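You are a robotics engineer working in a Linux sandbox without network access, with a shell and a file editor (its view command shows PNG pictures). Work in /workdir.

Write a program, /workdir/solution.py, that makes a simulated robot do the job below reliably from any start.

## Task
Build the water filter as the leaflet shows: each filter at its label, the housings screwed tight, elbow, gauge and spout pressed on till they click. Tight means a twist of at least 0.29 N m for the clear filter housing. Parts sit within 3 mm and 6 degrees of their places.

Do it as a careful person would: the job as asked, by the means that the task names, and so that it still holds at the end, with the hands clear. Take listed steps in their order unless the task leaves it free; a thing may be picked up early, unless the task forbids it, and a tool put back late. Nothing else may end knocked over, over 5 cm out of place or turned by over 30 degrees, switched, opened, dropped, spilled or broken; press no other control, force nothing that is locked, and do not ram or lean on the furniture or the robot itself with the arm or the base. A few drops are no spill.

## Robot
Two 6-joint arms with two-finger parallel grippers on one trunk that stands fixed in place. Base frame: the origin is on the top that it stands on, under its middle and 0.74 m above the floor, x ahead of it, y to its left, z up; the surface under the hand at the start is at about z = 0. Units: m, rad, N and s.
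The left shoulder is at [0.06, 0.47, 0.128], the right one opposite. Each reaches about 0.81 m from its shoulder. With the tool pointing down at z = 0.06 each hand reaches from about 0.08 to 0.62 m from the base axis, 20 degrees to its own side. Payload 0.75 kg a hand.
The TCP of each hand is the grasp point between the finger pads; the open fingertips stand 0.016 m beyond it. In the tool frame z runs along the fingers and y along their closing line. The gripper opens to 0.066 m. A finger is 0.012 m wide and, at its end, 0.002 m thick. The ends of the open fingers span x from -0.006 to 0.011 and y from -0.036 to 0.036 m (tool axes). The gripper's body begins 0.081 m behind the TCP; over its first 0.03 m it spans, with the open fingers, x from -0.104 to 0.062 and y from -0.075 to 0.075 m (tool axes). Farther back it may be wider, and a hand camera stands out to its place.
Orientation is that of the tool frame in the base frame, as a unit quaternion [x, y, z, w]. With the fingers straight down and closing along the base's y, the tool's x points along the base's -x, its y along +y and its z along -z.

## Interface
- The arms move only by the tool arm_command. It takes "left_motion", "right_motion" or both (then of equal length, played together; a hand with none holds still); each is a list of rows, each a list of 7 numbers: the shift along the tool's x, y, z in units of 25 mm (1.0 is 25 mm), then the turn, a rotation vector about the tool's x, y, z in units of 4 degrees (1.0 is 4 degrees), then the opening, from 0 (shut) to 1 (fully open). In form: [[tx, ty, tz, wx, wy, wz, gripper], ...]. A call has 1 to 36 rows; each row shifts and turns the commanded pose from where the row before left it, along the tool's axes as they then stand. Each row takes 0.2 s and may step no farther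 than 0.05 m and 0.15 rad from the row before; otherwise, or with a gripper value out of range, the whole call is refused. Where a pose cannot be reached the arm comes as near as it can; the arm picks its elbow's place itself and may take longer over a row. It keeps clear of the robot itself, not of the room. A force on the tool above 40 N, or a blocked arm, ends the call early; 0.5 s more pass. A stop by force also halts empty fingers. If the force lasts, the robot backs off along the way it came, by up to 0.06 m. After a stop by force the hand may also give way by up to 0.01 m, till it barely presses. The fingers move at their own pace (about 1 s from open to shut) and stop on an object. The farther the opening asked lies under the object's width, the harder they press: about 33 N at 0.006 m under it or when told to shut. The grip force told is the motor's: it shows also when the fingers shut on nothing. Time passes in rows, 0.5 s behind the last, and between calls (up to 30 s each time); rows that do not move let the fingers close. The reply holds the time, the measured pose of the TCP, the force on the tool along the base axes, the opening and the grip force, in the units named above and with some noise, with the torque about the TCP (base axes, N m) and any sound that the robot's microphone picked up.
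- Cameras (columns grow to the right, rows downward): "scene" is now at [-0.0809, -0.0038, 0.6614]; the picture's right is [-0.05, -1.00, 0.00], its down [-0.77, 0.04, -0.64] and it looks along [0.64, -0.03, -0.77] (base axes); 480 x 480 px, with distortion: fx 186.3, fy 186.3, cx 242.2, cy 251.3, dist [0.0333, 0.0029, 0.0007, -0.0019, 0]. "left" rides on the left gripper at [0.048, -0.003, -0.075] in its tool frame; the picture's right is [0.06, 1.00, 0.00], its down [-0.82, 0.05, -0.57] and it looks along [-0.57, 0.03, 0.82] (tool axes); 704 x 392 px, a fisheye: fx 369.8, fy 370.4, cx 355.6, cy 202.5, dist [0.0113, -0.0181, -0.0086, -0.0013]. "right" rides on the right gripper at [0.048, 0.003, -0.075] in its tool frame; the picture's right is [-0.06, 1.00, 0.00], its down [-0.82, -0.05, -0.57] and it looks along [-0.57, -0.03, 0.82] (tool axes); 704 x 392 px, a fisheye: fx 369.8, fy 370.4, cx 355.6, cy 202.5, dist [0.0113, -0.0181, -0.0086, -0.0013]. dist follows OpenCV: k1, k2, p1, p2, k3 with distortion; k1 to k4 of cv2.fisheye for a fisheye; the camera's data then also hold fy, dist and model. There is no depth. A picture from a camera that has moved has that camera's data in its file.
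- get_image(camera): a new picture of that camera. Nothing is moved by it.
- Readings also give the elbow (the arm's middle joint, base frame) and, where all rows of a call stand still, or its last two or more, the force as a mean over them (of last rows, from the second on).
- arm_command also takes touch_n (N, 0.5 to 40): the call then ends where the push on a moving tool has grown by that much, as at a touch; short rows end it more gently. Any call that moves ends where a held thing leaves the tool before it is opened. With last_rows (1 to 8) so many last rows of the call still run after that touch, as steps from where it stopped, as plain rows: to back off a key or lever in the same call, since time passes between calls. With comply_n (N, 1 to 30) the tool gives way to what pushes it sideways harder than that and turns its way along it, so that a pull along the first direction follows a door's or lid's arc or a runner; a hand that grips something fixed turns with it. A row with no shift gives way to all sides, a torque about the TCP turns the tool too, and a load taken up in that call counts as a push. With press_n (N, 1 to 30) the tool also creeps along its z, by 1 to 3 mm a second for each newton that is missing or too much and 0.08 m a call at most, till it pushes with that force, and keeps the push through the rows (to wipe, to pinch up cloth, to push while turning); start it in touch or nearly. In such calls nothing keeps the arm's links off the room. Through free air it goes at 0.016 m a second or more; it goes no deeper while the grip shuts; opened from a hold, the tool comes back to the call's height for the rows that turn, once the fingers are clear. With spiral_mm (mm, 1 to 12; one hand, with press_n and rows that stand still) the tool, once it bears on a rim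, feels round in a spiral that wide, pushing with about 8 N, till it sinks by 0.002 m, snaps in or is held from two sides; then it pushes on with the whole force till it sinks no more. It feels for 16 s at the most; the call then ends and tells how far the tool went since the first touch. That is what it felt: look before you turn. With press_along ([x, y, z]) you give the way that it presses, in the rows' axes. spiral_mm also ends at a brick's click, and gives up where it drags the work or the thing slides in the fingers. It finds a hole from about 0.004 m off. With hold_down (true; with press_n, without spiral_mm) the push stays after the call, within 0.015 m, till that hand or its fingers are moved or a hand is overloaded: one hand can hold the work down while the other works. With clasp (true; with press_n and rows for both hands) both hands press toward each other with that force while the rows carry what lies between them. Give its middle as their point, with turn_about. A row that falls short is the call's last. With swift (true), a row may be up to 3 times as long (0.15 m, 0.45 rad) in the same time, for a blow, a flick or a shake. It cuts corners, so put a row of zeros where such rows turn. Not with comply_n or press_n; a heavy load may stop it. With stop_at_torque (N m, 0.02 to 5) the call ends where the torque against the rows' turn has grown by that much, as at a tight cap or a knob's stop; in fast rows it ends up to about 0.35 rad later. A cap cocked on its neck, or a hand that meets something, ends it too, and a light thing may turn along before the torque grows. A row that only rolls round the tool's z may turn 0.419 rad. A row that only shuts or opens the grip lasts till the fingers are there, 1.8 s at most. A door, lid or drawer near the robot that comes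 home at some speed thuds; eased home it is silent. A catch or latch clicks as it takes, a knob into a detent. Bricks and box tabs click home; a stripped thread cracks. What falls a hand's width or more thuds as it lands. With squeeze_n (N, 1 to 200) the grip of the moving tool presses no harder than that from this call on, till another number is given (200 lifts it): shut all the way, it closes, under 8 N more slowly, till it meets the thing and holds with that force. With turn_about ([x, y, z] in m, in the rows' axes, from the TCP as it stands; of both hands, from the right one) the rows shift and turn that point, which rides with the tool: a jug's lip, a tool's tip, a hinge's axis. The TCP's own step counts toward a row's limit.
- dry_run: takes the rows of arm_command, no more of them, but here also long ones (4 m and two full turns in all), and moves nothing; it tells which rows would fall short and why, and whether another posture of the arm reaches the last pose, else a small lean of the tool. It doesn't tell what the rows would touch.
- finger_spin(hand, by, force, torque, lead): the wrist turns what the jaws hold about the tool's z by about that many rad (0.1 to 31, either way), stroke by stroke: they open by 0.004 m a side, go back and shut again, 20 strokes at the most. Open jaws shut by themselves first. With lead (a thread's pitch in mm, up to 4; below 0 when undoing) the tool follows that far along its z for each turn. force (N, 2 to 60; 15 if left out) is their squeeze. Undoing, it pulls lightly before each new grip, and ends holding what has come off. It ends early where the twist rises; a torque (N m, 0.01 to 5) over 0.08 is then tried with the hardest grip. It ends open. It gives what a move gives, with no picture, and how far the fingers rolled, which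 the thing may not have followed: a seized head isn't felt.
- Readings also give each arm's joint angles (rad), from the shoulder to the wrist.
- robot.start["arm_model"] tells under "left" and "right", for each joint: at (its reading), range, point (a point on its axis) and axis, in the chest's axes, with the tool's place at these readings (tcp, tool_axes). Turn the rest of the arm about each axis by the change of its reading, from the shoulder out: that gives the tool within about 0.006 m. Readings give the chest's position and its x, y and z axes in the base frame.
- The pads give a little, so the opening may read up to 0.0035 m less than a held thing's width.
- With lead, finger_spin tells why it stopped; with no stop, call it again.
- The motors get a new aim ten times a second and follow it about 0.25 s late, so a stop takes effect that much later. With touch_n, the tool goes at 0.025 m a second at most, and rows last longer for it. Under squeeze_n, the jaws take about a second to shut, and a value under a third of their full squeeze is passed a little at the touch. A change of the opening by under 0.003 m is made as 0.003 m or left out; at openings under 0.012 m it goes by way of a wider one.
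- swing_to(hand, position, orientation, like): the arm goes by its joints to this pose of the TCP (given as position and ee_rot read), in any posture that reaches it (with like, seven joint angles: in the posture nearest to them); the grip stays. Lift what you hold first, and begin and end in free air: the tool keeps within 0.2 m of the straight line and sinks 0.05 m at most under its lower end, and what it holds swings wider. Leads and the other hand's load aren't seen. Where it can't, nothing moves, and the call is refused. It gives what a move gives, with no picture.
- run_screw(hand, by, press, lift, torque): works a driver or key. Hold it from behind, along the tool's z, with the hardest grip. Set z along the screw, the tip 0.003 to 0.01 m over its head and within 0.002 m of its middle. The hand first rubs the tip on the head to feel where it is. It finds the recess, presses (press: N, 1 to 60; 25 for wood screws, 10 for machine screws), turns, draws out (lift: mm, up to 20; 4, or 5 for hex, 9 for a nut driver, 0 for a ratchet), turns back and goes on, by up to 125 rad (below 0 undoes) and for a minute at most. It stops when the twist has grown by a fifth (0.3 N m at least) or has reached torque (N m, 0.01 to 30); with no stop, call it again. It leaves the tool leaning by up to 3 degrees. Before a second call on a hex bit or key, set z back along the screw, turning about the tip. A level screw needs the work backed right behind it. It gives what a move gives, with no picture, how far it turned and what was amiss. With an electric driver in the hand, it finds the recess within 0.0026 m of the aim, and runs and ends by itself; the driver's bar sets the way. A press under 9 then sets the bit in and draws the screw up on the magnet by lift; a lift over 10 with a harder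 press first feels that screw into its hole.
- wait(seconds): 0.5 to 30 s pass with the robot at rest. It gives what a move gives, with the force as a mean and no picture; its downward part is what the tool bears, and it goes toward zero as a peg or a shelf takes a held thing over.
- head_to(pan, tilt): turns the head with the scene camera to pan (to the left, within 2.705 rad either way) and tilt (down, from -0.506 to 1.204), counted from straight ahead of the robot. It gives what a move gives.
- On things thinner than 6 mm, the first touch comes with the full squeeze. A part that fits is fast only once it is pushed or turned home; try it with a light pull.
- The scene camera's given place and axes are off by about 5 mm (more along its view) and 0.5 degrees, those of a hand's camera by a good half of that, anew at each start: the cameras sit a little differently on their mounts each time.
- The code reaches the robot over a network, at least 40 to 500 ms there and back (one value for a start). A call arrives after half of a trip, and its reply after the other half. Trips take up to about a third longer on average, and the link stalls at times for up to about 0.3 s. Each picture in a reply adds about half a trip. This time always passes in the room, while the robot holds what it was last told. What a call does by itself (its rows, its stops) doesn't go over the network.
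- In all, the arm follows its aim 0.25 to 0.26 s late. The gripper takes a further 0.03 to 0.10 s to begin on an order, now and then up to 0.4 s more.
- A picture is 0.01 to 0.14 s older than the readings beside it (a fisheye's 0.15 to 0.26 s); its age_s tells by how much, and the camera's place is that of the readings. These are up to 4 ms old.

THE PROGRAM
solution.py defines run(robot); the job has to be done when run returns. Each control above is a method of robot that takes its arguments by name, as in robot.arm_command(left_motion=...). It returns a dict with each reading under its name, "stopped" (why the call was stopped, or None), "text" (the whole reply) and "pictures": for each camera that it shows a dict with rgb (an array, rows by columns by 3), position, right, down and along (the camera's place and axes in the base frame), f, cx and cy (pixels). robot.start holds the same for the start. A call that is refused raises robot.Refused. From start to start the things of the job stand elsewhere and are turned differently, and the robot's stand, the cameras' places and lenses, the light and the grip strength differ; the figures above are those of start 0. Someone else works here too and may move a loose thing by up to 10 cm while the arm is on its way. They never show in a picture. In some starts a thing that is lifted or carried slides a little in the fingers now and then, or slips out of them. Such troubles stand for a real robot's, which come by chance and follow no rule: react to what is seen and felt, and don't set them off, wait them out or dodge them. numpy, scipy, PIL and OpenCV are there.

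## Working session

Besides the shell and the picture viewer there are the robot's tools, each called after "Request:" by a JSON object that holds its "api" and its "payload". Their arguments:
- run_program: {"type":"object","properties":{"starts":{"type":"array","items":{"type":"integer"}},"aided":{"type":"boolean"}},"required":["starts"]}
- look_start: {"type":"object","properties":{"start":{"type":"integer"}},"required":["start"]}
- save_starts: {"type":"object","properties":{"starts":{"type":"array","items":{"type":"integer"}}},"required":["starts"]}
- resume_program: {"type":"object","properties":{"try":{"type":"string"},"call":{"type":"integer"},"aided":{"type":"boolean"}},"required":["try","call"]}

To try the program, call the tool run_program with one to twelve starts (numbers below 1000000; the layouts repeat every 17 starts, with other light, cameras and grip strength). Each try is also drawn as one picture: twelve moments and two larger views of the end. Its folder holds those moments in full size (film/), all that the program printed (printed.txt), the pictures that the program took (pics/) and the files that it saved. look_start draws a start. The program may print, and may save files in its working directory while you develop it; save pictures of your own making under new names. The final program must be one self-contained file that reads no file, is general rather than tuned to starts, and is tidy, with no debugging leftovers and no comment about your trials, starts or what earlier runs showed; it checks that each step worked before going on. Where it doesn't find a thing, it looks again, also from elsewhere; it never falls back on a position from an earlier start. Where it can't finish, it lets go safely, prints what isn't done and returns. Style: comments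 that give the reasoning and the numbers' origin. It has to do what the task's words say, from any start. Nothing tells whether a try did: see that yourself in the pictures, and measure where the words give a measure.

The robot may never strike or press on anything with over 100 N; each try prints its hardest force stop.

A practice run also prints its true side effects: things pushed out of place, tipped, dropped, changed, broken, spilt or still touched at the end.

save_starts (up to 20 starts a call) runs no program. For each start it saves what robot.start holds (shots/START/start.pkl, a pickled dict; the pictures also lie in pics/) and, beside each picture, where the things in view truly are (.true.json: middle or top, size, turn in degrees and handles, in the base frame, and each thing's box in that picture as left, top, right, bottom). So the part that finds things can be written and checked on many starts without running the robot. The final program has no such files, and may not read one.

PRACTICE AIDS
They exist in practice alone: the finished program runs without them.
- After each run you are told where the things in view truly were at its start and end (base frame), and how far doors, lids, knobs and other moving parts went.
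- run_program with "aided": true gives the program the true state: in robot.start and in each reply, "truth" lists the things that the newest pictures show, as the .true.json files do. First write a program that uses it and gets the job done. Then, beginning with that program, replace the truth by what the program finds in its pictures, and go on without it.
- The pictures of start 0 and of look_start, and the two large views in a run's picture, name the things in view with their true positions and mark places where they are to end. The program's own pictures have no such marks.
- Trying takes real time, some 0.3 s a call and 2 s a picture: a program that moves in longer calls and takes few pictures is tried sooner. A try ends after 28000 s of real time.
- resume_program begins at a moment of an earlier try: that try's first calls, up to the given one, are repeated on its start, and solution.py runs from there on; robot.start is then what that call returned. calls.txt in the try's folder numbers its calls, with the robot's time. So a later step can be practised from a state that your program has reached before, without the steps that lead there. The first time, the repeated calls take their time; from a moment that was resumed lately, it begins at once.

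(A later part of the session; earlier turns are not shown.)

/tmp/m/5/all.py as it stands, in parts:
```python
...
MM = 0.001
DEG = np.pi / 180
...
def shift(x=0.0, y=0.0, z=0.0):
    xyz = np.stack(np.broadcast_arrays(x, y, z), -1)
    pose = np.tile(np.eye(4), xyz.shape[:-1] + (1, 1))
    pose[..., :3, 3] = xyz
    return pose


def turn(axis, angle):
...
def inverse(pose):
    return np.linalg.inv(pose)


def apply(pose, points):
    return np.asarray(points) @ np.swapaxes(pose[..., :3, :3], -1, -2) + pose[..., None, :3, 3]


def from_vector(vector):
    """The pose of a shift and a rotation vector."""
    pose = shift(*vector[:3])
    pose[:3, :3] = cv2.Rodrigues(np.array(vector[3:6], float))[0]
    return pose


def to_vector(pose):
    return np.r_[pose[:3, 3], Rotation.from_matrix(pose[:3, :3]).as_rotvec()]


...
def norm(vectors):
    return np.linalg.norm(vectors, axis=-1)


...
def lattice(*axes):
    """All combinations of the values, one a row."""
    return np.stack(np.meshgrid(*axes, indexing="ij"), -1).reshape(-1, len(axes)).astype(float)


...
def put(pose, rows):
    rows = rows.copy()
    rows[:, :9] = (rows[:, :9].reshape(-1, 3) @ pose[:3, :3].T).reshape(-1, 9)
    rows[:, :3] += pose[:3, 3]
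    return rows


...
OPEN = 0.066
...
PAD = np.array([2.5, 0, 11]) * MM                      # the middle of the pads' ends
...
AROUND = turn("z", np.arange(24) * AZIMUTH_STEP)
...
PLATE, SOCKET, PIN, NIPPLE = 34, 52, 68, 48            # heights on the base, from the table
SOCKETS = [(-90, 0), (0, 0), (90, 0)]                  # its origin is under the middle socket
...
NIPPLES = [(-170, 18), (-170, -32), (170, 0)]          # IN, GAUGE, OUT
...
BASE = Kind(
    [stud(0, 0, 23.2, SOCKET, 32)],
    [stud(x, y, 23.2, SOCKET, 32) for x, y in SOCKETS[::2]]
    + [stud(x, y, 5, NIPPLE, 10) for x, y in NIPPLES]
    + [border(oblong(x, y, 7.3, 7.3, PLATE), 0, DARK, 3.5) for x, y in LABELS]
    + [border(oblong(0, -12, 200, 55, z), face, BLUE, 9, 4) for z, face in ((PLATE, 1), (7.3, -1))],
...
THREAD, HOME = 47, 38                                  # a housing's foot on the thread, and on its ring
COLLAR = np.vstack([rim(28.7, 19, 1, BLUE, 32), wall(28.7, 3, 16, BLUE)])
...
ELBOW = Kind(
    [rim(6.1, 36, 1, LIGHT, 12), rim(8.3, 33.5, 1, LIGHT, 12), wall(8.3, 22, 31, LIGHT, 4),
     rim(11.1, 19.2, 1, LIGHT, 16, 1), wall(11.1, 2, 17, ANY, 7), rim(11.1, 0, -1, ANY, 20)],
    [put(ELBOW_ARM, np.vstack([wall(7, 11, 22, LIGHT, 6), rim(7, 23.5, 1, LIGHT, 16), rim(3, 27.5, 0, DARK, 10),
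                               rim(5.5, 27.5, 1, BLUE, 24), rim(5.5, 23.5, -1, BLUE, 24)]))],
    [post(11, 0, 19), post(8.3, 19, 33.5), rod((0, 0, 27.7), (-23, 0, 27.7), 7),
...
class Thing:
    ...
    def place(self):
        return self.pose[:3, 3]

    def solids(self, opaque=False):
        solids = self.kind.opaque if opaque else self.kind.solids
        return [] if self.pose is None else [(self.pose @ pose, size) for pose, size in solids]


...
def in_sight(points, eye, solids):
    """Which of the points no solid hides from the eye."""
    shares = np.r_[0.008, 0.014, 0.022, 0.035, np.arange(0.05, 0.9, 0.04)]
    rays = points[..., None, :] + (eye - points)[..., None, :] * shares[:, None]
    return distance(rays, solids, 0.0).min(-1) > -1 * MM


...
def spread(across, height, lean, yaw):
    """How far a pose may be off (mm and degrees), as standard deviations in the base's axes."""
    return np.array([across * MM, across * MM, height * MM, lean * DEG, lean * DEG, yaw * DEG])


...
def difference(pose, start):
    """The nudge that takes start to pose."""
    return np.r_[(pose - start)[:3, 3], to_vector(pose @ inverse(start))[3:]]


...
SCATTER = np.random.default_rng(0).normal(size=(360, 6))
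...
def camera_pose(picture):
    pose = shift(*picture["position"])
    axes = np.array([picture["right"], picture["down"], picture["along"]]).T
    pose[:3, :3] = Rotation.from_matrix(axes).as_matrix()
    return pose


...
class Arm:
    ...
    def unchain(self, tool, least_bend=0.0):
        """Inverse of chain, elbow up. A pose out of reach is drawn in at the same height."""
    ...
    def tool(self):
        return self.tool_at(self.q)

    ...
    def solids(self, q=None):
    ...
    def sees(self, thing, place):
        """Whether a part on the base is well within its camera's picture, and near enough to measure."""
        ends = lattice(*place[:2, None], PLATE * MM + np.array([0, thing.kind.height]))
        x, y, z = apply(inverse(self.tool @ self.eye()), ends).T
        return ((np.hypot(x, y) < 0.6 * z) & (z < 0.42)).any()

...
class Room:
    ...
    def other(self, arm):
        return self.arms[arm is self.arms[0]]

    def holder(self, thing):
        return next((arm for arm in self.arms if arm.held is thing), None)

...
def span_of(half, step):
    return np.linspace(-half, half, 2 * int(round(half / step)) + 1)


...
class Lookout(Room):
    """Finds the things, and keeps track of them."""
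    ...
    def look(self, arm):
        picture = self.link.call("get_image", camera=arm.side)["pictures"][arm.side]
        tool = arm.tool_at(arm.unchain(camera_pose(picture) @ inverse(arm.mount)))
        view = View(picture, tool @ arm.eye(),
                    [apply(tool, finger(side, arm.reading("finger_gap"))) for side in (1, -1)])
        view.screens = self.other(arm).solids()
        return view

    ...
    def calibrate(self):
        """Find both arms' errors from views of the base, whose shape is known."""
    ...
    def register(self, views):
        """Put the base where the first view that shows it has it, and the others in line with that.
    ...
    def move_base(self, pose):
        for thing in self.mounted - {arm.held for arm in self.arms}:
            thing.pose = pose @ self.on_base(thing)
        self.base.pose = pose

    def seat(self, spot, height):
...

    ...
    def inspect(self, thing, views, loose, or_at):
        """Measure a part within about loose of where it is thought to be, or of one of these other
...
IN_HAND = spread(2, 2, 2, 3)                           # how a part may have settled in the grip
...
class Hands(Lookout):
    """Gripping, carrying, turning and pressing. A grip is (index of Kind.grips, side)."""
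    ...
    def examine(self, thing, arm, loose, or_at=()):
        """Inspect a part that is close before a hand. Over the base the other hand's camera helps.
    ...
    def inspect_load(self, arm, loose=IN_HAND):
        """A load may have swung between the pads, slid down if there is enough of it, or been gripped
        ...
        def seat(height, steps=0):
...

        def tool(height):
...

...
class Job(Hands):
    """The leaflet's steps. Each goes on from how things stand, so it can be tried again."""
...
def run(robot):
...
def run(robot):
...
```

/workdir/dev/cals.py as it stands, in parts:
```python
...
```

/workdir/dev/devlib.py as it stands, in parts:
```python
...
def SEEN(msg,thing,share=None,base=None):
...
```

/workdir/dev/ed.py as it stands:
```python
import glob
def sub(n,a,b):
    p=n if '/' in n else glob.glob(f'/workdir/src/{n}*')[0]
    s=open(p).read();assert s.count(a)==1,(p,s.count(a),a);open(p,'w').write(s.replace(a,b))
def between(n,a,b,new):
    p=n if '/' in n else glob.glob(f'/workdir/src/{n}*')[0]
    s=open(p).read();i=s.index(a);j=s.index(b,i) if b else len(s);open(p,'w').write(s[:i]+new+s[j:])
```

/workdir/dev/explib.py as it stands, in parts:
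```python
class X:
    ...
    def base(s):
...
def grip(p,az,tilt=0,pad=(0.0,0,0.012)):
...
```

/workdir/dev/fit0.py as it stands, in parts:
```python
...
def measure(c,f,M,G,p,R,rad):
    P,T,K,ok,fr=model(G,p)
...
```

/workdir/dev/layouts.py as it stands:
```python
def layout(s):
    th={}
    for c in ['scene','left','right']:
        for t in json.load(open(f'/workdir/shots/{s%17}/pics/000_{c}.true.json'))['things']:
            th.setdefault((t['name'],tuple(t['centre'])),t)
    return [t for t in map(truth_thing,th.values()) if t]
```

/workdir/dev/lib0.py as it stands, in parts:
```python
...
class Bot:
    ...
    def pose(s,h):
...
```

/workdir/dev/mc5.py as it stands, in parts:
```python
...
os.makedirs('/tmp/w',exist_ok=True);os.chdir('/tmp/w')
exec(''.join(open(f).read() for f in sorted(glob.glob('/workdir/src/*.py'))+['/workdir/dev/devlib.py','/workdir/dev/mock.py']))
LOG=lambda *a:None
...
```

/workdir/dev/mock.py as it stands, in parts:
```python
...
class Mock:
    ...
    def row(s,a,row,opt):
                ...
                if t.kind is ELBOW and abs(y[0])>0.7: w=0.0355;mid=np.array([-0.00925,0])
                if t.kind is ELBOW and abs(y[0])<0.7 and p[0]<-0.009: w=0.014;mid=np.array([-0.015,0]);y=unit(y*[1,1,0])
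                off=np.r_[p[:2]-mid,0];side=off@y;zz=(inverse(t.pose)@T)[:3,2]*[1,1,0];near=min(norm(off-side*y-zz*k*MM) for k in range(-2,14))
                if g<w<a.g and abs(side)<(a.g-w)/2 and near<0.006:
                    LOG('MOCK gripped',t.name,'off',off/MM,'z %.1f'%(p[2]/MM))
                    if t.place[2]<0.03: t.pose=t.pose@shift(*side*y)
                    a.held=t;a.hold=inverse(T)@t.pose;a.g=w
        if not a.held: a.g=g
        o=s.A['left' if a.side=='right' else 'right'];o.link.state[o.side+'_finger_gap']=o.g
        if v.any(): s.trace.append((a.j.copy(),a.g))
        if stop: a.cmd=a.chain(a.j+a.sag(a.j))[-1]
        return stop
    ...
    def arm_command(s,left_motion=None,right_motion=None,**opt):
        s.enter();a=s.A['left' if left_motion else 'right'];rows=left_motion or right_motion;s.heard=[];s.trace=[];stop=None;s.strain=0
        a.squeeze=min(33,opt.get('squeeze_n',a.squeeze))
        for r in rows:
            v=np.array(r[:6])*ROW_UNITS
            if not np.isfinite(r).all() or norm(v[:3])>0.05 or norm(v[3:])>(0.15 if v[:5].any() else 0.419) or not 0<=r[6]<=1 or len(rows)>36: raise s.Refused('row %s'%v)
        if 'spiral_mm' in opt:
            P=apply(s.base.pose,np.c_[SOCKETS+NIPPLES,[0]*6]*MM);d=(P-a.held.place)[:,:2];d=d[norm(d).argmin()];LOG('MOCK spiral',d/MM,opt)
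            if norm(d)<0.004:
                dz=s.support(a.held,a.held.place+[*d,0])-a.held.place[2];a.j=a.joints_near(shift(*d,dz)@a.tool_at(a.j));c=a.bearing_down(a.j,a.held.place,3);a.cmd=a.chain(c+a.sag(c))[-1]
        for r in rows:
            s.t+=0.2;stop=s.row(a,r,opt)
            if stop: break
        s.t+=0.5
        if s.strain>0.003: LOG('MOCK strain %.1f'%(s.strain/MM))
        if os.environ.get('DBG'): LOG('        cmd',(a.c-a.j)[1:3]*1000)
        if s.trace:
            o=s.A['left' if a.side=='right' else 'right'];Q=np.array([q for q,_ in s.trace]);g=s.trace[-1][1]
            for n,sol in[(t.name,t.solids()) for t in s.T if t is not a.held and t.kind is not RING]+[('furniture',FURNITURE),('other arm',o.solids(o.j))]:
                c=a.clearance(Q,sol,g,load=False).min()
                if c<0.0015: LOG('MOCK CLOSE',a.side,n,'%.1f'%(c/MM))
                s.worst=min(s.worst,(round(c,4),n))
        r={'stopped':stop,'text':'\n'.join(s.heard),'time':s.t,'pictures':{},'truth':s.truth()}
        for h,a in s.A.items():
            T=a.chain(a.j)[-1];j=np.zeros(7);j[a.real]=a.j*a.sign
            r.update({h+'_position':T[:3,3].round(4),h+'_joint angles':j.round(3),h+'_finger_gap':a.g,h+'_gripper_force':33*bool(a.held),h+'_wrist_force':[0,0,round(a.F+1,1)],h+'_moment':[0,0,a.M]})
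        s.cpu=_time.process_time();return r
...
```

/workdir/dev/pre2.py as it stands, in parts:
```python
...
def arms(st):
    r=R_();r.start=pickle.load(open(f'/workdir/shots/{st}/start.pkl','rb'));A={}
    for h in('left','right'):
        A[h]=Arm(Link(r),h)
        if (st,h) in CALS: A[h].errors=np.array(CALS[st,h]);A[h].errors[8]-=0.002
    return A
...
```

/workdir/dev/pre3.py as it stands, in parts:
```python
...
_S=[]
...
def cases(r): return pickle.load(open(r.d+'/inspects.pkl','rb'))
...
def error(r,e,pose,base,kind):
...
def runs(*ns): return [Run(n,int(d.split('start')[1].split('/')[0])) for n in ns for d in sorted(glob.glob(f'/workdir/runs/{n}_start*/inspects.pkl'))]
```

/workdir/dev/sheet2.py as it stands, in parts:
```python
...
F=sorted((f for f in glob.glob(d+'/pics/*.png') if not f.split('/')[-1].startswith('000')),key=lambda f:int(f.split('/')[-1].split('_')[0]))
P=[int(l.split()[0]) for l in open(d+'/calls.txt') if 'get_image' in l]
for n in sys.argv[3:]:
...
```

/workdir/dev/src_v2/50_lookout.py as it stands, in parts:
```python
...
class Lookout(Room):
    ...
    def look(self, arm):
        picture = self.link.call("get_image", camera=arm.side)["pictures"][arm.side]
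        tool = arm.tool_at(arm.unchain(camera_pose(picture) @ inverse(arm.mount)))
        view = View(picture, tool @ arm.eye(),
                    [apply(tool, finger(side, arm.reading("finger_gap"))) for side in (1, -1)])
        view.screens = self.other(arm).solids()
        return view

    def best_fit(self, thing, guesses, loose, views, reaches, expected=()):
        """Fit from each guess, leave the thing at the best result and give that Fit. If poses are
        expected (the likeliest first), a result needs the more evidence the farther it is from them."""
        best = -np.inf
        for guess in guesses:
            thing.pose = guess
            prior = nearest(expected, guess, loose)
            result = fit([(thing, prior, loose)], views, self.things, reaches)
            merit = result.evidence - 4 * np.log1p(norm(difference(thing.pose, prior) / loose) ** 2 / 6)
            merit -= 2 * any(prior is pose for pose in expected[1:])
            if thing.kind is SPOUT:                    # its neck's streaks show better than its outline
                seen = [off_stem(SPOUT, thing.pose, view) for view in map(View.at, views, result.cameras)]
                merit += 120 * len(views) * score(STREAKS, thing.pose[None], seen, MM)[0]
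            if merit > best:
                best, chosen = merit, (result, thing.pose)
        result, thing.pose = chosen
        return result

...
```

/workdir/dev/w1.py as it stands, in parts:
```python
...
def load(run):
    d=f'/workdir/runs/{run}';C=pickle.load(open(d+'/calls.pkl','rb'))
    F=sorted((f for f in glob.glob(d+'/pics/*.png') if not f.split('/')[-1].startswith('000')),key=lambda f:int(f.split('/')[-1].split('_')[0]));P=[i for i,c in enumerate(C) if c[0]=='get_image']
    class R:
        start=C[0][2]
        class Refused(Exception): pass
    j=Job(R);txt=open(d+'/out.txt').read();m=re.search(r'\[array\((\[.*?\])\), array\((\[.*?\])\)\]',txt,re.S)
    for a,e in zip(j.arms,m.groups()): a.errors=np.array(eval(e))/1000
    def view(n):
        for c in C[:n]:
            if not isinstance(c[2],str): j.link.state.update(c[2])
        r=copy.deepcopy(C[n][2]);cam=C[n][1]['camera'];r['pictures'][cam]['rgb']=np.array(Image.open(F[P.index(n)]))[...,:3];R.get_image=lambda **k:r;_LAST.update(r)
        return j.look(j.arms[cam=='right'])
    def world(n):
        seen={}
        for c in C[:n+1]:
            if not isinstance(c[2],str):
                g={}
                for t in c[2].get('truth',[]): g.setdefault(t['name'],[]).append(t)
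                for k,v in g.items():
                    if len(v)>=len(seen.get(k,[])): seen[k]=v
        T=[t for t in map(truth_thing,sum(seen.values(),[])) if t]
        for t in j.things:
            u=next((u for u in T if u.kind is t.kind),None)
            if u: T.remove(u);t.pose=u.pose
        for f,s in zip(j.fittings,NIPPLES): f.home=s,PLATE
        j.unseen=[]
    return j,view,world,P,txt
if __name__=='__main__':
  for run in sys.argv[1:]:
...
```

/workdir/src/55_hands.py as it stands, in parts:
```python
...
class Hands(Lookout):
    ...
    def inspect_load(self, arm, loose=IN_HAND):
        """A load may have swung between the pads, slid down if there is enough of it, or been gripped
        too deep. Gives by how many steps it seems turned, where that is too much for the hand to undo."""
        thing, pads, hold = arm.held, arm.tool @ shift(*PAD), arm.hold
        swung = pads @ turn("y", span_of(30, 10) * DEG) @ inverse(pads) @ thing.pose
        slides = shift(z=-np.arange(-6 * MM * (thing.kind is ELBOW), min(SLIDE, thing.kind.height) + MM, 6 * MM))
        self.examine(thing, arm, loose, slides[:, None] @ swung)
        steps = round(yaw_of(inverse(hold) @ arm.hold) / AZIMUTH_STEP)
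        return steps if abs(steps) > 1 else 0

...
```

```bash
cd /workdir; export OMP_NUM_THREADS=1 OPENBLAS_NUM_THREADS=1; ls runs/*/inspects.pkl; cat > dev/y2.py <<'E'
# replay of an unaided try's calibration and some examines from its pictures
import sys,glob,pickle,json,os
from PIL import Image
os.makedirs('/tmp/w',exist_ok=True);os.chdir('/tmp/w')
exec(''.join(open(f).read() for f in sorted(glob.glob(os.environ.get('SRC','/workdir/src')+'/*.py'))+['/workdir/dev/devlib.py']))
def setup(run,st):
    global LOG
    d=f'/workdir/runs/{run}'
    F=sorted((f for f in glob.glob(d+'/pics/*.png') if not f.split('/')[-1].startswith('000')),key=lambda f:int(f.split('/')[-1].split('_')[0]))
    P=[int(l.split()[0]) for l in open(d+'/calls.txt') if 'get_image' in l]
    class R:
        start=pickle.load(open(f'/workdir/shots/{st}/start.pkl','rb'))
        class Refused(Exception): pass
    j=Job(R);A={a.side:a for a in j.arms}
    def at(n,gap=OPEN):
        f=F[P.index(n)];p=json.load(open(f[:-3]+'json'));p['rgb']=np.array(Image.open(f))[...,:3];a=A[f.split('_')[-1][:-4]]
        q=np.zeros(7);q[a.real]=a.unchain(camera_pose(p)@inverse(a.mount))*a.sign;j.link.state[a.side+'_joint angles']=q;j.link.state[a.side+'_finger_gap']=gap
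        R.get_image=lambda **k:dict(pictures={a.side:p},text='');return a
    def view(n,gap=OPEN): return Lookout.look(j,at(n,gap))
    return j,at,view,P
def calib(j,at,P,B0,key):
    global LOG
    LOG=lambda *a:None;f=f'/tmp/w/cal{key}.pkl'
    if not os.path.exists(f):
        j.base.pose=B0;it=iter(P[1:]);j.park=lambda a:None;j.face=lambda *a,**k:bool(at(next(it)))
        for t in(*j.trays,j.leaflet): t.pose=shift(2,2)
        j.calibrate();pickle.dump(([a.errors for a in j.arms],j.base.pose),open(f,'wb'))
    E,j.base.pose=pickle.load(open(f,'rb'));j.unseen=[];LOG=print
    for a,e in zip(j.arms,E): a.errors=e
    for s in SOCKETS: BASE.edges=np.vstack([BASE.edges,put(shift(*np.r_[s,HOME]*MM),COLLAR)])
    for L,h in((j.rings,PLATE),(j.filters,SOCKET),(j.housings,HOME)):
        for t,s in zip(L,SOCKETS): t.pose=j.seat(s,h);j.mounted.add(t)
if __name__=='__main__':
    j,at,view,P=setup('034_start118',118);calib(j,at,P,shift(.287,.018)@turn('z',-28*DEG)@shift(0,.012),118);SEEN('base',j.base)
    j.register([view(601),view(602)]);B=j.base.pose
    t=j.fittings[0];t.home=NIPPLES[0],PLATE;L=j.arms[0]
    for trial in range(int(sys.argv[1])):
      print('----');j.move_base(B);L.held,L.grip,L.hold=t,(0,0),inverse(ELBOW.grips[0])@from_vector(SCATTER[trial]*spread(1,1,1,3)*(trial>0))
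      for ns,loose in(((634,635,637),IN_HAND),((640,641,643),IN_HAND/2)):
        at(ns[1]);at(ns[0],.0165);t.pose=L.tool@L.hold;it=iter([*ns,ns[-1]]);j.look=lambda a:view(next(it),.0165 if a is L else OPEN);j.watch=lambda *a:True
        SEEN('prior',t,None,j.base)
        try: j.inspect_load(L,loose)
        except Trouble as e: print(e)
        print('  hold',apply(inverse(L.hold),[PAD])[0]/MM)
E
time python3 dev/y2.py 3
```

```text
runs/019_start0/inspects.pkl
runs/019_start11/inspects.pkl
runs/019_start3/inspects.pkl
runs/019_start6/inspects.pkl
runs/020_start18/inspects.pkl
runs/020_start19/inspects.pkl
runs/020_start21/inspects.pkl
runs/020_start22/inspects.pkl
runs/020_start24/inspects.pkl
runs/020_start25/inspects.pkl
runs/020_start26/inspects.pkl
runs/020_start27/inspects.pkl
runs/020_start29/inspects.pkl
runs/020_start30/inspects.pkl
runs/020_start31/inspects.pkl
runs/020_start33/inspects.pkl
runs/021_start15/inspects.pkl
runs/021_start19/inspects.pkl
runs/021_start21/inspects.pkl
runs/021_start24/inspects.pkl
runs/021_start25/inspects.pkl
runs/021_start26/inspects.pkl
runs/021_start27/inspects.pkl
runs/021_start29/inspects.pkl
runs/021_start31/inspects.pkl
runs/021_start33/inspects.pkl
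runs/022_start17/inspects.pkl
runs/022_start21/inspects.pkl
runs/022_start24/inspects.pkl
runs/022_start25/inspects.pkl
runs/022_start26/inspects.pkl
runs/022_start27/inspects.pkl
runs/022_start29/inspects.pkl
runs/022_start33/inspects.pklTraceback (most recent call last):
  File "/workdir/dev/y2.py", line 34, in <module>
    j,at,view,P=setup('034_start118',118);calib(j,at,P,shift(.287,.018)@turn('z',-28*DEG)@shift(0,.012),118);SEEN('base',j.base)
                                          ~~~~~^^^^^^^^^^^^^^^^^^^^^^^^^^^^^^^^^^^^^^^^^^^^^^^^^^^^^^^^^^^^^
  File "/workdir/dev/y2.py", line 27, in calib
    j.calibrate();pickle.dump(([a.errors for a in j.arms],j.base.pose),open(f,'wb'))
    ~~~~~~~~~~~^^
  File "<string>", line 1250, in calibrate
  File "<string>", line 1290, in explain
Trouble: the views of the base disagree; it may have been moved

real	0m1.289s
user	0m1.067s
sys	0m0.149s
```

```bash
cd /workdir; export OMP_NUM_THREADS=1 OPENBLAS_NUM_THREADS=1; head -40 runs/034_start118/calls.txt | awk '{printf "%s:%s ",$1,substr($4,1,3)}'; ls runs/034_start118/pics/*.png | head -20 | xargs -n1 basename | tr '\n' ' '; sed -i 's/LOG=lambda \*a:None;f=/LOG=print;f=/' dev/y2.py; python3 dev/y2.py 3 2>&1 | head -30; sed -n 135,150p src/30_arm.py
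```

```text
1:arm 2:arm 3:get 4:arm 5:get 6:arm 7:get 8:arm 9:get 10:arm 11:get 12:arm 13:get 14:arm 15:get 16:arm 17:arm 18:get 19:arm 20:get 21:arm 22:get 23:arm 24:get 25:arm 26:get 27:arm 28:get 29:arm 30:arm 31:get 32:arm 33:get 34:arm 35:get 36:arm 37:arm 38:get 39:arm 40:get 000_left.png 000_right.png 000_scene.png 004_scene.png 006_left.png 009_left.png 011_left.png 014_left.png 016_left.png 019_left.png 023_right.png 026_right.png 028_right.png 031_right.png 033_right.png 036_right.png 040_right.png 042_right.png 045_right.png 049_left.png calibration base 0.96 at [283.2  31.    2. ] lean 1.7 yaw -27.3
  misfit 2.8 [0.9]
calibration base 0.21 at [328.7  64.1   1.3] lean 13.0 yaw -30.0
calibration base 0.59 at [337.4  63.    6.8] lean 10.8 yaw -34.9
  misfit 26.4 [ 8.7 14.6]
Traceback (most recent call last):
  File "/workdir/dev/y2.py", line 34, in <module>
    j,at,view,P=setup('034_start118',118);calib(j,at,P,shift(.287,.018)@turn('z',-28*DEG)@shift(0,.012),118);SEEN('base',j.base)
                                          ~~~~~^^^^^^^^^^^^^^^^^^^^^^^^^^^^^^^^^^^^^^^^^^^^^^^^^^^^^^^^^^^^^
  File "/workdir/dev/y2.py", line 27, in calib
    j.calibrate();pickle.dump(([a.errors for a in j.arms],j.base.pose),open(f,'wb'))
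    ~~~~~~~~~~~^^
  File "<string>", line 1250, in calibrate
  File "<string>", line 1290, in explain
Trouble: the views of the base disagree; it may have been moved
    @property
    def q(self):
        """Joint angles; the position reading has finer steps than the angles, so it is used."""
        tool = self.chain(self.reading("joint angles")[self.real] * self.sign)[-1]
        tool[:3, 3] = self.reading("position")
        return self.unchain(tool)

    @property
    def tool(self):
        return self.tool_at(self.q)

    def support(self):
        """How hard something bears the hand up. The shoulder's torque tells it to 3 N; the force
        reading as a whole has more of the joints' friction in it, as a shorter lever would."""
        lever = self.reading("position") - self.shoulder
        torque = np.cross(lever, self.reading("wrist_force")) + self.reading("moment")
```

```bash
cd /workdir; export OMP_NUM_THREADS=1 OPENBLAS_NUM_THREADS=1; sed -i "s/;j.link.state\[a.side+'_finger_gap'\]=gap/;j.link.state[a.side+'_finger_gap']=gap;j.link.state[a.side+'_position']=(camera_pose(p)@inverse(a.mount))[:3,3]/" dev/y2.py; python3 dev/y2.py 3 2>&1 | tail -n +23
```

```text
calibration base 0.87 at [296.2  29.7  -0.2] lean 0.3 yaw -27.8
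  misfit 1.8 [1.9 1.7 0.6 2.6 2.3 1.9 1.4 0.9 1.  0.7 2.  1.1]
calibrated base  at [295.7  29.7   0. ] lean 0.0 yaw -27.8
labels [[266.0, 260.0, 248.0], [70.0, 68.0, 68.0], [228.0, 146.0, 56.0]]
base base  at [295.7  29.7   0. ] lean 0.0 yaw -27.8
    register 58 base 0.74 at [295.4  29.1   0.8] lean 0.1 yaw -27.6
    register 168 base 0.80 at [296.   30.   -0.2] lean 0.1 yaw -27.8
----
prior onbase elbow  at [-170.9   17.7   76.5] lean 0.3 yaw -0.1
    register 74 base 0.69 at [295.9  29.3  -0.3] lean 0.2 yaw -27.8
    register 60 base 0.77 at [296.   28.6  -0.2] lean 0.1 yaw -28.4
   inspect 2 onbase elbow 0.72 at [-177.6   22.6   72.1] lean 4.8 yaw -0.0
    register 75 base 0.69 at [295.9  29.3  -0.2] lean 0.2 yaw -27.8
    register 60 base 0.77 at [296.2  28.4  -0.1] lean 0.1 yaw -28.5
    register 189 base 0.86 at [296.6  29.5  -0.2] lean 0.0 yaw -27.8
   inspect 3 onbase elbow 0.68 at [-171.4   16.9   76.3] lean 2.7 yaw 9.8
  hold [ 0.9 -0.1 28.7]
prior onbase elbow  at [-164.1   12.5   55.7] lean 3.6 yaw 10.3
    register 62 base 0.69 at [296.   29.3  -0.1] lean 0.3 yaw -27.8
    register 186 base 0.84 at [296.9  29.4   0.1] lean 0.0 yaw -27.8
   inspect 2 onbase elbow 0.73 at [-163.7   12.4   55.9] lean 3.0 yaw 10.8
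  hold [ 1.  -0.2 28.7]
----
prior onbase elbow  at [-169.6   18.7   75.8] lean 1.2 yaw 0.0
    register 79 base 0.68 at [295.9  29.2  -0.3] lean 0.2 yaw -27.8
    register 60 base 0.77 at [296.   28.6  -0.2] lean 0.1 yaw -28.4
   inspect 2 onbase elbow 0.71 at [-170.1   17.3   76.7] lean 5.1 yaw 9.8
  hold [ 1.  -0.2 28.4]
prior onbase elbow  at [-162.9   12.9   56. ] lean 2.6 yaw 10.3
    register 62 base 0.68 at [296.1  29.2  -0.1] lean 0.3 yaw -27.8
    register 185 base 0.84 at [296.9  29.4   0.1] lean 0.0 yaw -27.8
   inspect 2 onbase elbow 0.72 at [-163.2   12.4   56.3] lean 2.5 yaw 10.8
  hold [ 1.  -0.3 28.3]
----
prior onbase elbow  at [-173.2   17.5   75.3] lean 0.8 yaw -1.1
    register 74 base 0.69 at [295.9  29.3  -0.3] lean 0.2 yaw -27.8
    register 60 base 0.77 at [296.   28.6  -0.2] lean 0.1 yaw -28.4
   inspect 2 onbase elbow 0.73 at [-177.6   22.6   71.9] lean 4.8 yaw -0.0
  hold [ 8.9 -6.5 32.4]
prior onbase elbow  at [-170.8   18.2   52. ] lean 0.7 yaw 0.5
    register 55 base 0.68 at [296.2  29.3  -0.3] lean 0.2 yaw -27.8
    register 186 base 0.85 at [296.9  29.4   0.1] lean 0.0 yaw -27.8
   inspect 2 onbase elbow 0.39 at [-171.2   17.8   52.3] lean 1.4 yaw 1.3
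    register 54 base 0.69 at [296.2  29.2  -0. ] lean 0.2 yaw -27.8
    register 186 base 0.83 at [296.9  29.4   0.1] lean 0.0 yaw -27.8
    register 104 base 0.68 at [296.6  29.4  -0. ] lean 0.2 yaw -28.1
   inspect 3 onbase elbow 0.47 at [-170.6   17.8   52.5] lean 1.4 yaw 1.7
  hold [ 9.5 -5.9 32.1]
```

```bash
cd /workdir; grep -l inspects.pkl dev/*.py; cat dev/i1.py | cut -c1-260; cat dev/i2.py | cut -c1-260; grep -n "sees(" src/*.py
```

```text
dev/pre3.py
dev/replay.py
exec(open('/workdir/dev/pre3.py').read())
for f in('55_hands','60_job'): exec(open(f'/workdir/src/{f}.py').read())
rows={};t0=time.time();n=0
for r in runs(*sys.argv[1].split(',')):
    for e in cases(r):
        if len(sys.argv)>2 and e['name'] not in sys.argv[2]: continue
        w,t,a=setup(r,e);_S.clear();n+=1
        loose,alt=e['loose'],e.get('alt',[])
        if t.kind is RING and t in w.mounted: alt=w.seat(min(SOCKETS,key=lambda s:norm(w.on_base(t)[:2,3]/MM-s)),PLATE)@RING_LIES
        if t.kind is SPOUT and t in w.mounted and a.held is not t: alt=w.seat(NIPPLES[2],PLATE+1)@SPOUT_STANDS
        try: Hands.inspect_load(w,a,loose) if e['caller']=='inspect_load' else w.inspect(t,a,loose,alt)
        except Trouble as x: print(r.st,e['i'],x,'%.2f'%_S[-1][1] if _S else '',error(r,e,t.pose,w.base.pose,t.kind)[0]);continue
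        err,tr=error(r,e,t.pose,w.base.pose,t.kind)
        if tr is None: continue
        key=t.name,'held' if a.held is t else 'base' if t in w.mounted else 'tray';rows.setdefault(key,[]).append(np.r_[_S[-1][1]*100,err])
        if key[1]!='tray' and (norm(err[:2])>2.2+tr[1]*t.kind.height*17.5*(0.5 if t.kind is not SPOUT else 2) or abs(err[2])>2.5+2*(t.kind is SPOUT) or abs(err[3])>3) or abs(err[3])>5: print(r.st,e['i'],*key,e['caller'],'%.2f'%_S[-1][1],err,'tilt',tr[1])
for k,v in sorted(rows.items()):
    v=np.array(v);print(*k,len(v),'share',np.percentile(v[:,0],[0,5,50]).round(),'mean',np.median(v[:,1:],0),'sd',v[:,1:].std(0))
print('%.2f s each'%((time.time()-t0)/n))
exec(open('/workdir/dev/pre3.py').read())
for f in('55_hands','60_job'): exec(open(f'/workdir/src/{f}.py').read())
ims=[];R={};Z=os.environ.get('Z')
for s in sys.argv[1:]:
    n,st,i=s.split(':');r=R.setdefault((n,st),Run(n,int(st)));e=min(cases(r),key=lambda e:abs(e['i']-int(i)));w,t,a=setup(r,e);V=[];f0=fit
    def fit(sub,views,*x,**k):
        o=f0(sub,views,*x,**k);V[:]=[v.at(p) for v,p in zip(views,o.cameras)];return o
    loose,alt=e['loose'],e.get('alt',[])
    if t.kind is RING and t in w.mounted: alt=w.seat(min(SOCKETS,key=lambda s:norm(w.on_base(t)[:2,3]/MM-s)),PLATE)@RING_LIES
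    if t.kind is SPOUT and t in w.mounted and a.held is not t: alt=w.seat(NIPPLES[2],PLATE+1)@SPOUT_STANDS
    try: Hands.inspect_load(w,a,loose) if e['caller']=='inspect_load' else w.inspect(t,a,loose,alt)
    except Trouble as x: print(x)
    fit=f0;print(s,'%.2f'%_S[-1][1],error(r,e,t.pose,w.base.pose,t.kind)[0])
    for v in V:
        if Z=='c':
            p=v.project(apply(t.pose,[[0,0,-.012],[0,0,.056]]));c=p.mean(0);h=max(norm(p[1]-p[0])/2,35);ims.append(draw(v,[t],w.things,280/(2*h),(c[0]-h,c[1]-h,c[0]+h,c[1]+h)))
        else: ims.append(draw(v,[t],w.things,1.,(0,0,704,392)) if not Z else draw(v,[t],w.things,size=350))
sheet(ims,5 if Z=='c' else 4 if Z else 2)
src/30_arm.py:175:    def sees(self, thing, place):
src/55_hands.py:133:        if helped and other.sees(thing, thing.place):
src/55_hands.py:159:        if pose is not None and not other.sees(thing, pose[:3, 3]):
```

```bash
cd /workdir; cat dev/pre3.py | cut -c1-300; cat dev/i8.py dev/i9.py | cut -c1-300
```

```text
exec(open('/workdir/dev/pre2.py').read());np.set_printoptions(precision=1)
_S=[]
def SEEN(msg,thing,share=None,base=None): _S.append((msg,share))
def cases(r): return pickle.load(open(r.d+'/inspects.pkl','rb'))
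def setup(r,e):
    w=r.w;del w.things[16:];T=w.things
    for p in e['poses'][16:]:
        g=Thing('ghost',copy.copy(HOUSING),p);g.kind.opaque=[];T.append(g)
    for a,(E,h,H,g) in zip(w.arms,e['arms']): a.errors,a.held,a.hold,a.grip=E,None if h is None else T[h],H,g
    V=[r.view(i) for i in e['views']]
    for c in r.C[1:e['i']+1]:
        if isinstance(c[2],dict): w.link.state.update(c[2])
    for t,p in zip(T,e['poses']): t.pose=p
    w.mounted={T[k] for k in e['mounted']};BASE.edges=np.vstack([BASE0,e['edges'][len(BASE0):]]);T[e['thing']].home=e['home']
    return w,T[e['thing']],V
def true_base(r,i):
    """the true base, its yaw refined from where the seated parts end"""
    B=lambda i:[t for t in map(truth_thing,r.C[i][2].get('truth',[])) if t and t.kind is BASE]
    if not hasattr(r,'fix'):
        seen={}
        for c in r.C[-60:]:
            for t in map(truth_thing,c[2].get('truth',[])):
                if t: seen[t.name,tuple((t.place[:2]/0.04).round())]=t
        b=[t for t in seen.values() if t.kind is BASE][-1].pose;A=[[1,0,0],[0,1,0],[0,0,57]];y=[0,0,0];P=np.array(SOCKETS+NIPPLES)
        for t in seen.values():
            p=(inverse(b)@t.pose)[:3,3]/MM;k=norm(p[:2]-P).argmin()
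            if t.kind in(HOUSING,ELBOW,GAUGE) and norm(p[:2]-P[k])<3 and p[2]<39: A+=[[1,0,-P[k,1]],[0,1,P[k,0]]];y+=list(p[:2]-P[k])
        x=np.linalg.lstsq(np.array(A,float),np.array(y),rcond=None)[0];r.fix=b,b@shift(*x[:2]*MM)@turn('z',x[2])
    b=B(i)
    if not b: return None
    return r.fix[1] if norm(b[0].place-r.fix[0][:3,3])<0.0015 else b[0].pose
def error(r,e,pose,base,kind):
    ts=[t for i in e['views'][::-1] for t in map(truth_thing,r.C[i][2]['truth']) if t and t.kind is kind];G=r.G;tb=next((b for b in (true_base(r,i) for i in e['views']) if b is not None),None)
    if not ts: return np.full(4,np.nan),None
    if tb is not None and distance(np.r_[pose[:2,3],0.034],Thing('',BASE,base).solids())<0.005: G=base@inverse(tb)
    t=min(ts,key=lambda t:norm((G@t.pose-pose)[:3,3]));tp=G@t.pose
    return np.r_[(pose-tp)[:3,3]@base[:3,:3]/MM,0 if kind.round else wrap(yaw_of(pose)-yaw_of(tp))/DEG],(tp,t.tilt)
BASE0=BASE.edges
def runs(*ns): return [Run(n,int(d.split('start')[1].split('/')[0])) for n in ns for d in sorted(glob.glob(f'/workdir/runs/{n}_start*/inspects.pkl'))]
# i8.py run:start:call ... : redo these inspects with the present code, and draw them
exec(open('/workdir/dev/pre3.py').read())
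_fit=fit;LAST={}
def fit(subjects,views,*a,**k):
    f=_fit(subjects,views,*a,**k);LAST['v']=[v.at(c) for v,c in zip(views,f.cameras)];return f
ims=[]
for a in sys.argv[1:]:
    n,st,i=a.split(':');r=Run(n,int(st));e=[e for e in cases(r) if e['i']==int(i)][0]
    w,t,V=setup(r,e);p0=t.pose;ok=w.inspect(t,V,e['loose'],e['alt'].astype(float));er,tr=error(r,e,t.pose,w.base.pose,t.kind)
    print(a,ok,_S[-1],'err',er,'was',error(r,e,*e['result'],t.kind)[0],'prior',error(r,e,p0,e['poses'][0],t.kind)[0],'lean',(t.pose[:2,2]@w.base.pose[:2,:2])/DEG,'tilt',tr and tr[1])
    row=[draw(v,[t,w.base],w.things,size=500) for v in LAST['v']];ims+=row+[row[0]*0]*(3-len(row))
sheet(ims,3)
# i9.py kind run... : redo all inspects of a kind with the present code
exec(open('/workdir/dev/pre3.py').read());exec(os.environ.get('X',''))
def LOG(*a): pass
E=[]
for r in runs(*sys.argv[2:]):
    for e in cases(r):
        if e['name']!=sys.argv[1]: continue
        w,t,V=setup(r,e);t0=time.time()
        if 'JIT' in globals(): t.pose=nudge(t.pose,np.random.default_rng(e['i']+JIT).normal(size=6)*spread(1.5,1.5,1,3))
        try: ok=w.inspect(t,V,e['loose'],e['alt'].astype(float))
        except Trouble as x: print(r.st,e['i'],x);continue
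        mid=shift(0,-0.0325*(t.kind is SPOUT),0.0955*(t.kind is SPOUT))
        def err(p,b):
            er,tr=error(r,e,p,b,t.kind)
            if tr: er[:3]=(p@mid-tr[0]@mid)[:3,3]@b[:3,:3]/MM
            return np.r_[er,lean_of(p)/DEG-tr[1] if tr else np.nan]
        a,b=err(t.pose,w.base.pose),err(*e['result']);E.append(np.r_[a,b,_S[-1][1],len(V)])
        if not ok or np.abs(a).max()>float(os.environ.get('Q',0)): print('%s:%d:%d'%(r.d.split('/')[-1][:3],r.st,e['i']),e['caller'][:9],len(V),'held' if w.holder(t) else '    ',ok,'%.2f'%_S[-1][1],a,'was',e['ok'],b,'%.1fs'%(time.time()-t0))
E=np.array(E)
for m in (E[:,-1]==1,E[:,-1]>1): print(m.sum(),'rms',np.sqrt(np.nanmean(np.clip(E[m],-8,8)**2,0)).round(2).tolist()[:5],'yaw>2.5:',(abs(E[m,3])>2.5).sum(),'xy>2:',(norm(E[m,:2])>2).sum())
```

```bash
cd /workdir; export OMP_NUM_THREADS=1 OPENBLAS_NUM_THREADS=1; (for s in 62 63 64 65 67 74; do echo $s; done | xargs -P1 -I{} python3 dev/replay.py 031 {} > /tmp/rp.txt 2>&1 &) ; python3 - <<'E'
exec(open('dev/ed.py').read())
sub('30','''    def sees(self, thing, place):
        """Whether a part on the base is well within its camera's picture, and near enough to measure."""
        ends = lattice(*place[:2, None], PLATE * MM + np.array([0, thing.kind.height]))
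        x, y, z = apply(inverse(self.tool @ self.eye()), ends).T
        return ((np.hypot(x, y) < 0.6 * z) & (z < 0.42)).any()
''','''    def sees(self, thing, place, screens=()):
        """Whether a part on the base is well within its camera's picture, near enough to measure,
        and not behind these solids."""
        ends, eye = lattice(*place[:2, None], PLATE * MM + np.array([0, thing.kind.height])), self.tool @ self.eye()
        x, y, z = apply(inverse(eye), ends).T
        return ((np.hypot(x, y) < 0.6 * z) & (z < 0.42) & in_sight(ends, eye[:3, 3], screens)).any()

    def planned_load(self):
        """Where the load would be, had the grip gone just as planned."""
        return self.tool @ inverse(AROUND[self.grip[1]] @ self.held.kind.grips[self.grip[0]])

    def off_middle(self):
        """How far the load seems to be from midway between the pads."""
        return abs(apply(inverse(self.tool) @ self.held.pose @ inverse(self.planned_load()) @ self.tool, [PAD])[0, 1])
''')
sub('50','''            if merit > best:
                best, chosen''','''            if thing.kind is ELBOW and self.holder(thing):     # turned, it looks as if it were off to one side
                merit -= 2 * max(self.holder(thing).off_middle() / MM - 2, 0) ** 2
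            if merit > best:
                best, chosen''')
sub('55','''        if pose is not None and not other.sees(thing, pose[:3, 3]):
''','''        screens = [solid for housing in self.housings if housing is not thing for solid in housing.solids()]
        if pose is not None and not other.sees(thing, pose[:3, 3], screens):
''')
sub('55','''        self.examine(thing, arm, loose, slides[:, None] @ swung)
''','''        poses = list(np.concatenate(slides[:, None] @ swung))
        if thing.kind is ELBOW:                        # white before white, it may have been misread before
            poses += list(arm.planned_load() @ turn("z", span_of(12, 4) * DEG))
        self.examine(thing, arm, loose, poses)
''')
E
cat >> dev/y2.py <<'E'
E
for S in /workdir/dev/src_v2 /workdir/src; do echo $S; SRC=$S python3 dev/y2.py 16 2>&1 | grep -E "hold|isn|----" | tr '\n' ' ' | sed 's/----/\n/g'; echo; done
```

```text
/workdir/dev/src_v2

   hold [ 0.9 -0.1 28.7]   hold [ 1.  -0.2 28.7] 
   hold [ 1.  -0.2 28.4]   hold [ 1.  -0.3 28.3] 
   hold [ 8.9 -6.5 32.4]   hold [ 9.5 -5.9 32.1] 
   hold [ 1.  -0.1 28.3]   hold [ 1.  -0.2 28.3] 
   hold [ 1.  -0.2 28.6]   hold [ 1.  -0.3 28.5] 
   hold [ 0.8 -0.  30.6]   hold [ 0.9 -0.2 29.2] 
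   hold [ 0.9 -0.2 25.4]   hold [ 1.1 -0.1 26.5] 
   hold [ 1.  -0.2 28.4]   hold [ 1.  -0.2 28.3] 
   hold [ 0.8 -0.2 28.8]   hold [ 1.  -0.2 28.9] 
   hold [ 9.  -6.4 32.3]   hold [ 10.3 -11.1  34.5] 
   hold [ 0.9 -0.1 28.6]   hold [ 1.  -0.2 28.7] 
   hold [ 1.  -0.2 28.3]   hold [ 1.  -0.2 28.4] 
   hold [ 1.  -0.2 28.1]   hold [ 1.  -0.3 28.3] 
   hold [ 8.9 -6.5 32.8]   hold [ 9.8 -7.  33.2] 
   hold [ 1.  -0.2 28.3]   hold [ 1.  -0.3 28.3] 
   hold [ 0.7 -0.2 31.3]   hold [ 0.9 -0.3 30. ] 
/workdir/src

   hold [ 0.8 -0.3 28.9]   hold [ 0.8 -0.4 29. ] 
   hold [ 1.  -0.2 28.4]   hold [ 1.  -0.3 28.3] 
   hold [ 1.  -0.3 28.3]   hold [ 1.  -0.2 28.4] 
   hold [ 1.  -0.1 28.3]   hold [ 1.  -0.2 28.3] 
   hold [ 0.8 -0.3 28.9]   hold [ 0.9 -0.2 28.9] 
   hold [ 0.8 -0.  30.6]   hold [ 0.9 -0.2 29.2] 
   hold [ 0.9 -0.2 25.4]   hold [ 0.8 -0.1 28.4] 
   hold [ 1.  -0.2 28.4]   hold [ 1.  -0.2 28.3] 
   hold [ 0.8 -0.2 28.8]   hold [ 1.  -0.2 28.7] 
   hold [ 1.  -0.3 28.3]   hold [ 1.  -0.3 28.4] 
   hold [ 1.1 -0.2 28.1]   hold [ 1.  -0.2 28.3] 
   hold [ 1.  -0.2 28.3]   hold [ 1.  -0.2 28.4] 
   hold [ 1.  -0.2 28.1]   hold [ 1.  -0.3 28.3] 
   hold [ 1.  -0.3 28.3]   hold [ 1.  -0.3 28.4] 
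   hold [ 1.  -0.2 28.3]   hold [ 1.  -0.3 28.3] 
   hold [ 0.7 -0.2 31.3]   hold [ 0.9 -0.3 30. ] 
```

```bash
cd /workdir; export OMP_NUM_THREADS=1 OPENBLAS_NUM_THREADS=1; head -30 dev/pre2.py | cut -c1-250; cat /tmp/rp.txt
```

```text
import sys,pickle,time,json,os
for f in('10_geom','20_shapes','25_vision','30_arm','40_room','50_lookout'): exec(open(f'/workdir/src/{f}.py').read())
exec(open('/workdir/dev/cals.py').read());exec(open('/workdir/dev/devlib.py').read());exec(open('/workdir/dev/layouts.py').read());_OUT[0]=sys.stdout
from PIL import Image
np.set_printoptions(precision=2, suppress=True, linewidth=200)
class R_: pass
def arms(st):
    r=R_();r.start=pickle.load(open(f'/workdir/shots/{st}/start.pkl','rb'));A={}
    for h in('left','right'):
        A[h]=Arm(Link(r),h)
        if (st,h) in CALS: A[h].errors=np.array(CALS[st,h]);A[h].errors[8]-=0.002
    return A
def view(A,l):
    h=l[1];p=l[2]['pictures'][h]
    if h=='scene': return View(p,camera_pose(p))
    a=A[h];q=a.unchain(camera_pose(p)@inverse(a.mount));T=a.tool_at(q);g=l[3].get(h+'_finger_gap',0.066) if len(l)>3 and isinstance(l[3],dict) else 0.066
    v=View(p,T@a.eye(),[apply(T,finger(s,g)) for s in(1,-1)]);v.tool=T;v.q=q;v.rgb=p['rgb'];return v
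def draw(v,things,others=(),k=3,box=None,size=None):
    pts=[]
    for t in things:
        e=visible_edges(t,v,others)
        if len(e)==0: continue
        P,N,sc,off,ok=find_edges(e,t.pose,v,3);pts.append(np.c_[v.project(P),ok&(abs(off)<1.2)])
    pts=np.vstack(pts) if pts else np.array([[352,196,0]])
    if box is None:
        p0=pts if len(things)==1 else v.project(apply(things[0].pose,things[0].kind.edges[:,:3]))
        c=(p0[:,:2].min(0)+p0[:,:2].max(0))/2;r=max(np.ptp(p0[:,:2],axis=0).max()/2+12,30);box=(c[0]-r,c[1]-r,c[0]+r,c[1]+r);k=(size or 330)/(2*r)
    im=cv2.warpAffine(np.uint8(np.clip((v.colour-12)*(0.75+0.25*v.clear[...,None])+[0,0,30]*(1-v.clear[...,None]),0,255)),np.array([[k,0,-k*box[0]],[0,k,-k*box[1]]]),(int(round(k*(box[2]-box[0]))),int(round(k*(box[3]-box[1])))),flags=cv2.INTER_CUBIC)
    for u in pts: cv2.circle(im,(int((u[0]-box[0])*k*16),int((u[1]-box[1])*k*16)),20,(0,255,0) if u[2] else (255,0,0),-1,cv2.LINE_AA,4)
    return np.ascontiguousarray(im[::-1,::-1] if v.fisheye else im)
```

```bash
cd /workdir; export OMP_NUM_THREADS=1 OPENBLAS_NUM_THREADS=1; cat > dev/y3.py <<'E'
# y3.py kind jitters views run... : held inspections from jittered holds
exec(open('/workdir/dev/pre3.py').read().replace("open('/workdir/dev/pre2.py').read()","open('/workdir/dev/pre2.py').read().replace('/workdir/src',__import__('os').environ.get('SRC','/workdir/src'))"))
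for f in('55_hands','60_job'): exec(open(os.environ.get('SRC','/workdir/src')+f'/{f}.py').read())
def LOG(*a): pass
E=[];bad=lost=0;rng=np.random.default_rng(0);NV=int(sys.argv[3])
for r in runs(*sys.argv[4:]):
    for e in cases(r):
        if e['name']!=sys.argv[1] or e['caller']!='inspect_load' or not e['ok']: continue
        o=''
        for k in range(int(sys.argv[2])):
            w,t,V=setup(r,e);a=w.arms[e['arm']];V=V[:NV];ref=e['result'][0];H=inverse(a.tool)@ref;K=t.kind
            G=(AROUND[K.sides][None]@K.grips[:,None]);d=np.array([[norm(to_vector(H@g)/spread(5,5,10,10)) for g in gs] for gs in G]);i,s=np.unravel_index(d.argmin(),d.shape);a.grip=i,K.sides[s]
            t.pose=ref@shift(z=K.height*.7)@from_vector(rng.normal(size=6)*[.0015,.0015,.002,.04,.04,.09])@shift(z=-K.height*.7);a.hold=inverse(a.tool)@t.pose;OK=[]
            w.examine=lambda thing,arm,loose,or_at:OK.append(w.inspect(thing,V,loose,or_at))
            try: Hands.inspect_load(w,a,IN_HAND)
            except Trouble as x: o+=' T';continue
            er=difference(inverse(w.base.pose)@t.pose,inverse(e['result'][1])@ref)/spread(1,1,1,1);E.append(er)
            if not OK[0]: lost+=1;o+=' lost'
            elif norm(er[:2])>3 or abs(er[2])>5: bad+=1;o+=' %.2f%s'%(_S[-1][1],er.round().astype(int))
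        if o: print('%s:%d:%d'%(r.d.split('/')[-1][:3],r.st,e['i']),len(V),'grip',i,'ref err',error(r,e,*e['result'],t.kind)[0],o)
print(len(E),'bad',bad,'lost',lost,'median abs',np.median(np.abs(E),0),'90%',np.percentile(np.abs(E),90,0))
E
sleep 100; cat /tmp/rp.txt; for S in /workdir/dev/src_v2 /workdir/src; do (SRC=$S python3 dev/y3.py elbow 3 3 020 021 022 031 > /tmp/y3_$(basename $S).txt 2>&1 &) ; done; sleep 45; while pgrep -f y3.py >/dev/null; do sleep 2; done; tail -n 30 /tmp/y3_src_v2.txt /tmp/y3_src.txt
```

```text
031 62 75 695 695
031 63 75 753 753
==> /tmp/y3_src_v2.txt <==
Traceback (most recent call last):
  File "/workdir/dev/y3.py", line 8, in <module>
    if e['name']!=sys.argv[1] or e['caller']!='inspect_load' or not e['ok']: continue
                                                                    ~^^^^^^
KeyError: 'ok'

==> /tmp/y3_src.txt <==
Traceback (most recent call last):
  File "/workdir/dev/y3.py", line 8, in <module>
    if e['name']!=sys.argv[1] or e['caller']!='inspect_load' or not e['ok']: continue
                                                                    ~^^^^^^
KeyError: 'ok'
```

```bash
cd /workdir; export OMP_NUM_THREADS=1 OPENBLAS_NUM_THREADS=1; for S in /workdir/dev/src_v2 /workdir/src; do SRC=$S python3 dev/y3.py elbow 4 3 021 022 031 > /tmp/y3_$(basename $S).txt 2>&1 &  done; wait; tail -n 30 /tmp/y3_src_v2.txt /tmp/y3_src.txt; cat /tmp/rp.txt
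```

```text
==> /tmp/y3_src_v2.txt <==
031:62:554 2 grip 0 ref err [ 1.2 -0.4  1.1 -0.5]  0.64[-3  4 -1  6  6  3]
031:64:621 1 grip 4 ref err [ -0.8   1.2 -13.1  17.7]  0.51[-14   8   5   9  29  -7] 0.46[ -7   7 -21  11  12   5] lost
32 bad 3 lost 1 median abs [0.1 0.1 0.1 0.4 0.2 0.4] 90% [3.  3.7 1.1 5.8 5.3 4.2]

==> /tmp/y3_src.txt <==
031:64:621 1 grip 4 ref err [ -0.8   1.2 -13.1  17.7]  0.68[  3  -2  11  -6  -7 -16] 0.68[  3  -2  11  -6  -7 -16] lost
32 bad 2 lost 1 median abs [0.1 0.  0.1 0.1 0.1 0.2] 90% [0.7 0.6 0.8 2.3 2.2 1.8]
031 62 75 695 695
031 63 75 753 753
031 64 76 786 786
```

```bash
cd /workdir; export OMP_NUM_THREADS=1 OPENBLAS_NUM_THREADS=1; for k in gauge spout; do echo $k; python3 dev/y3.py $k 3 3 031; done 2>&1 | cut -c1-200;  for k in ring filter housing; do echo $k; python3 dev/y3.py $k 1 3 031; done 2>&1 | cut -c1-200; cat /tmp/rp.txt
```

```text
gauge
24 bad 0 lost 0 median abs [0.2 0.1 0.1 0.1 0.3 0.1] 90% [0.4 0.3 0.1 0.3 0.6 0.2]
spout
27 bad 0 lost 0 median abs [0.1 0.1 0.1 0.1 0.1 0.2] 90% [0.3 0.3 0.3 0.2 0.3 1. ]
ring
39 bad 0 lost 0 median abs [0.  0.  0.  0.1 0.2 3.5] 90% [0.1 0.1 0.1 0.4 0.4 7.9]
filter
30 bad 0 lost 0 median abs [0.2 0.1 0.1 0.1 0.2 3.4] 90% [0.4 0.3 0.6 0.4 0.6 7.7]
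housing
031:63:396 2 grip 1 ref err [-0.6 -0.8  1.2  0. ]  0.51[15 -8  1 -4 -6  5]
031:65:391 2 grip 1 ref err [ 0.8 -0.9  1.3  0. ]  0.58[ 5  0  0 -2 -3 -6]
61 bad 2 lost 0 median abs [0.2 0.2 0.1 0.2 0.4 3.2] 90% [1.3 1.2 0.8 1.8 1.9 7.6]
031 62 75 695 695
031 63 75 753 753
031 64 76 786 786
031 65 72 747 747
031 67 79 851 851
```

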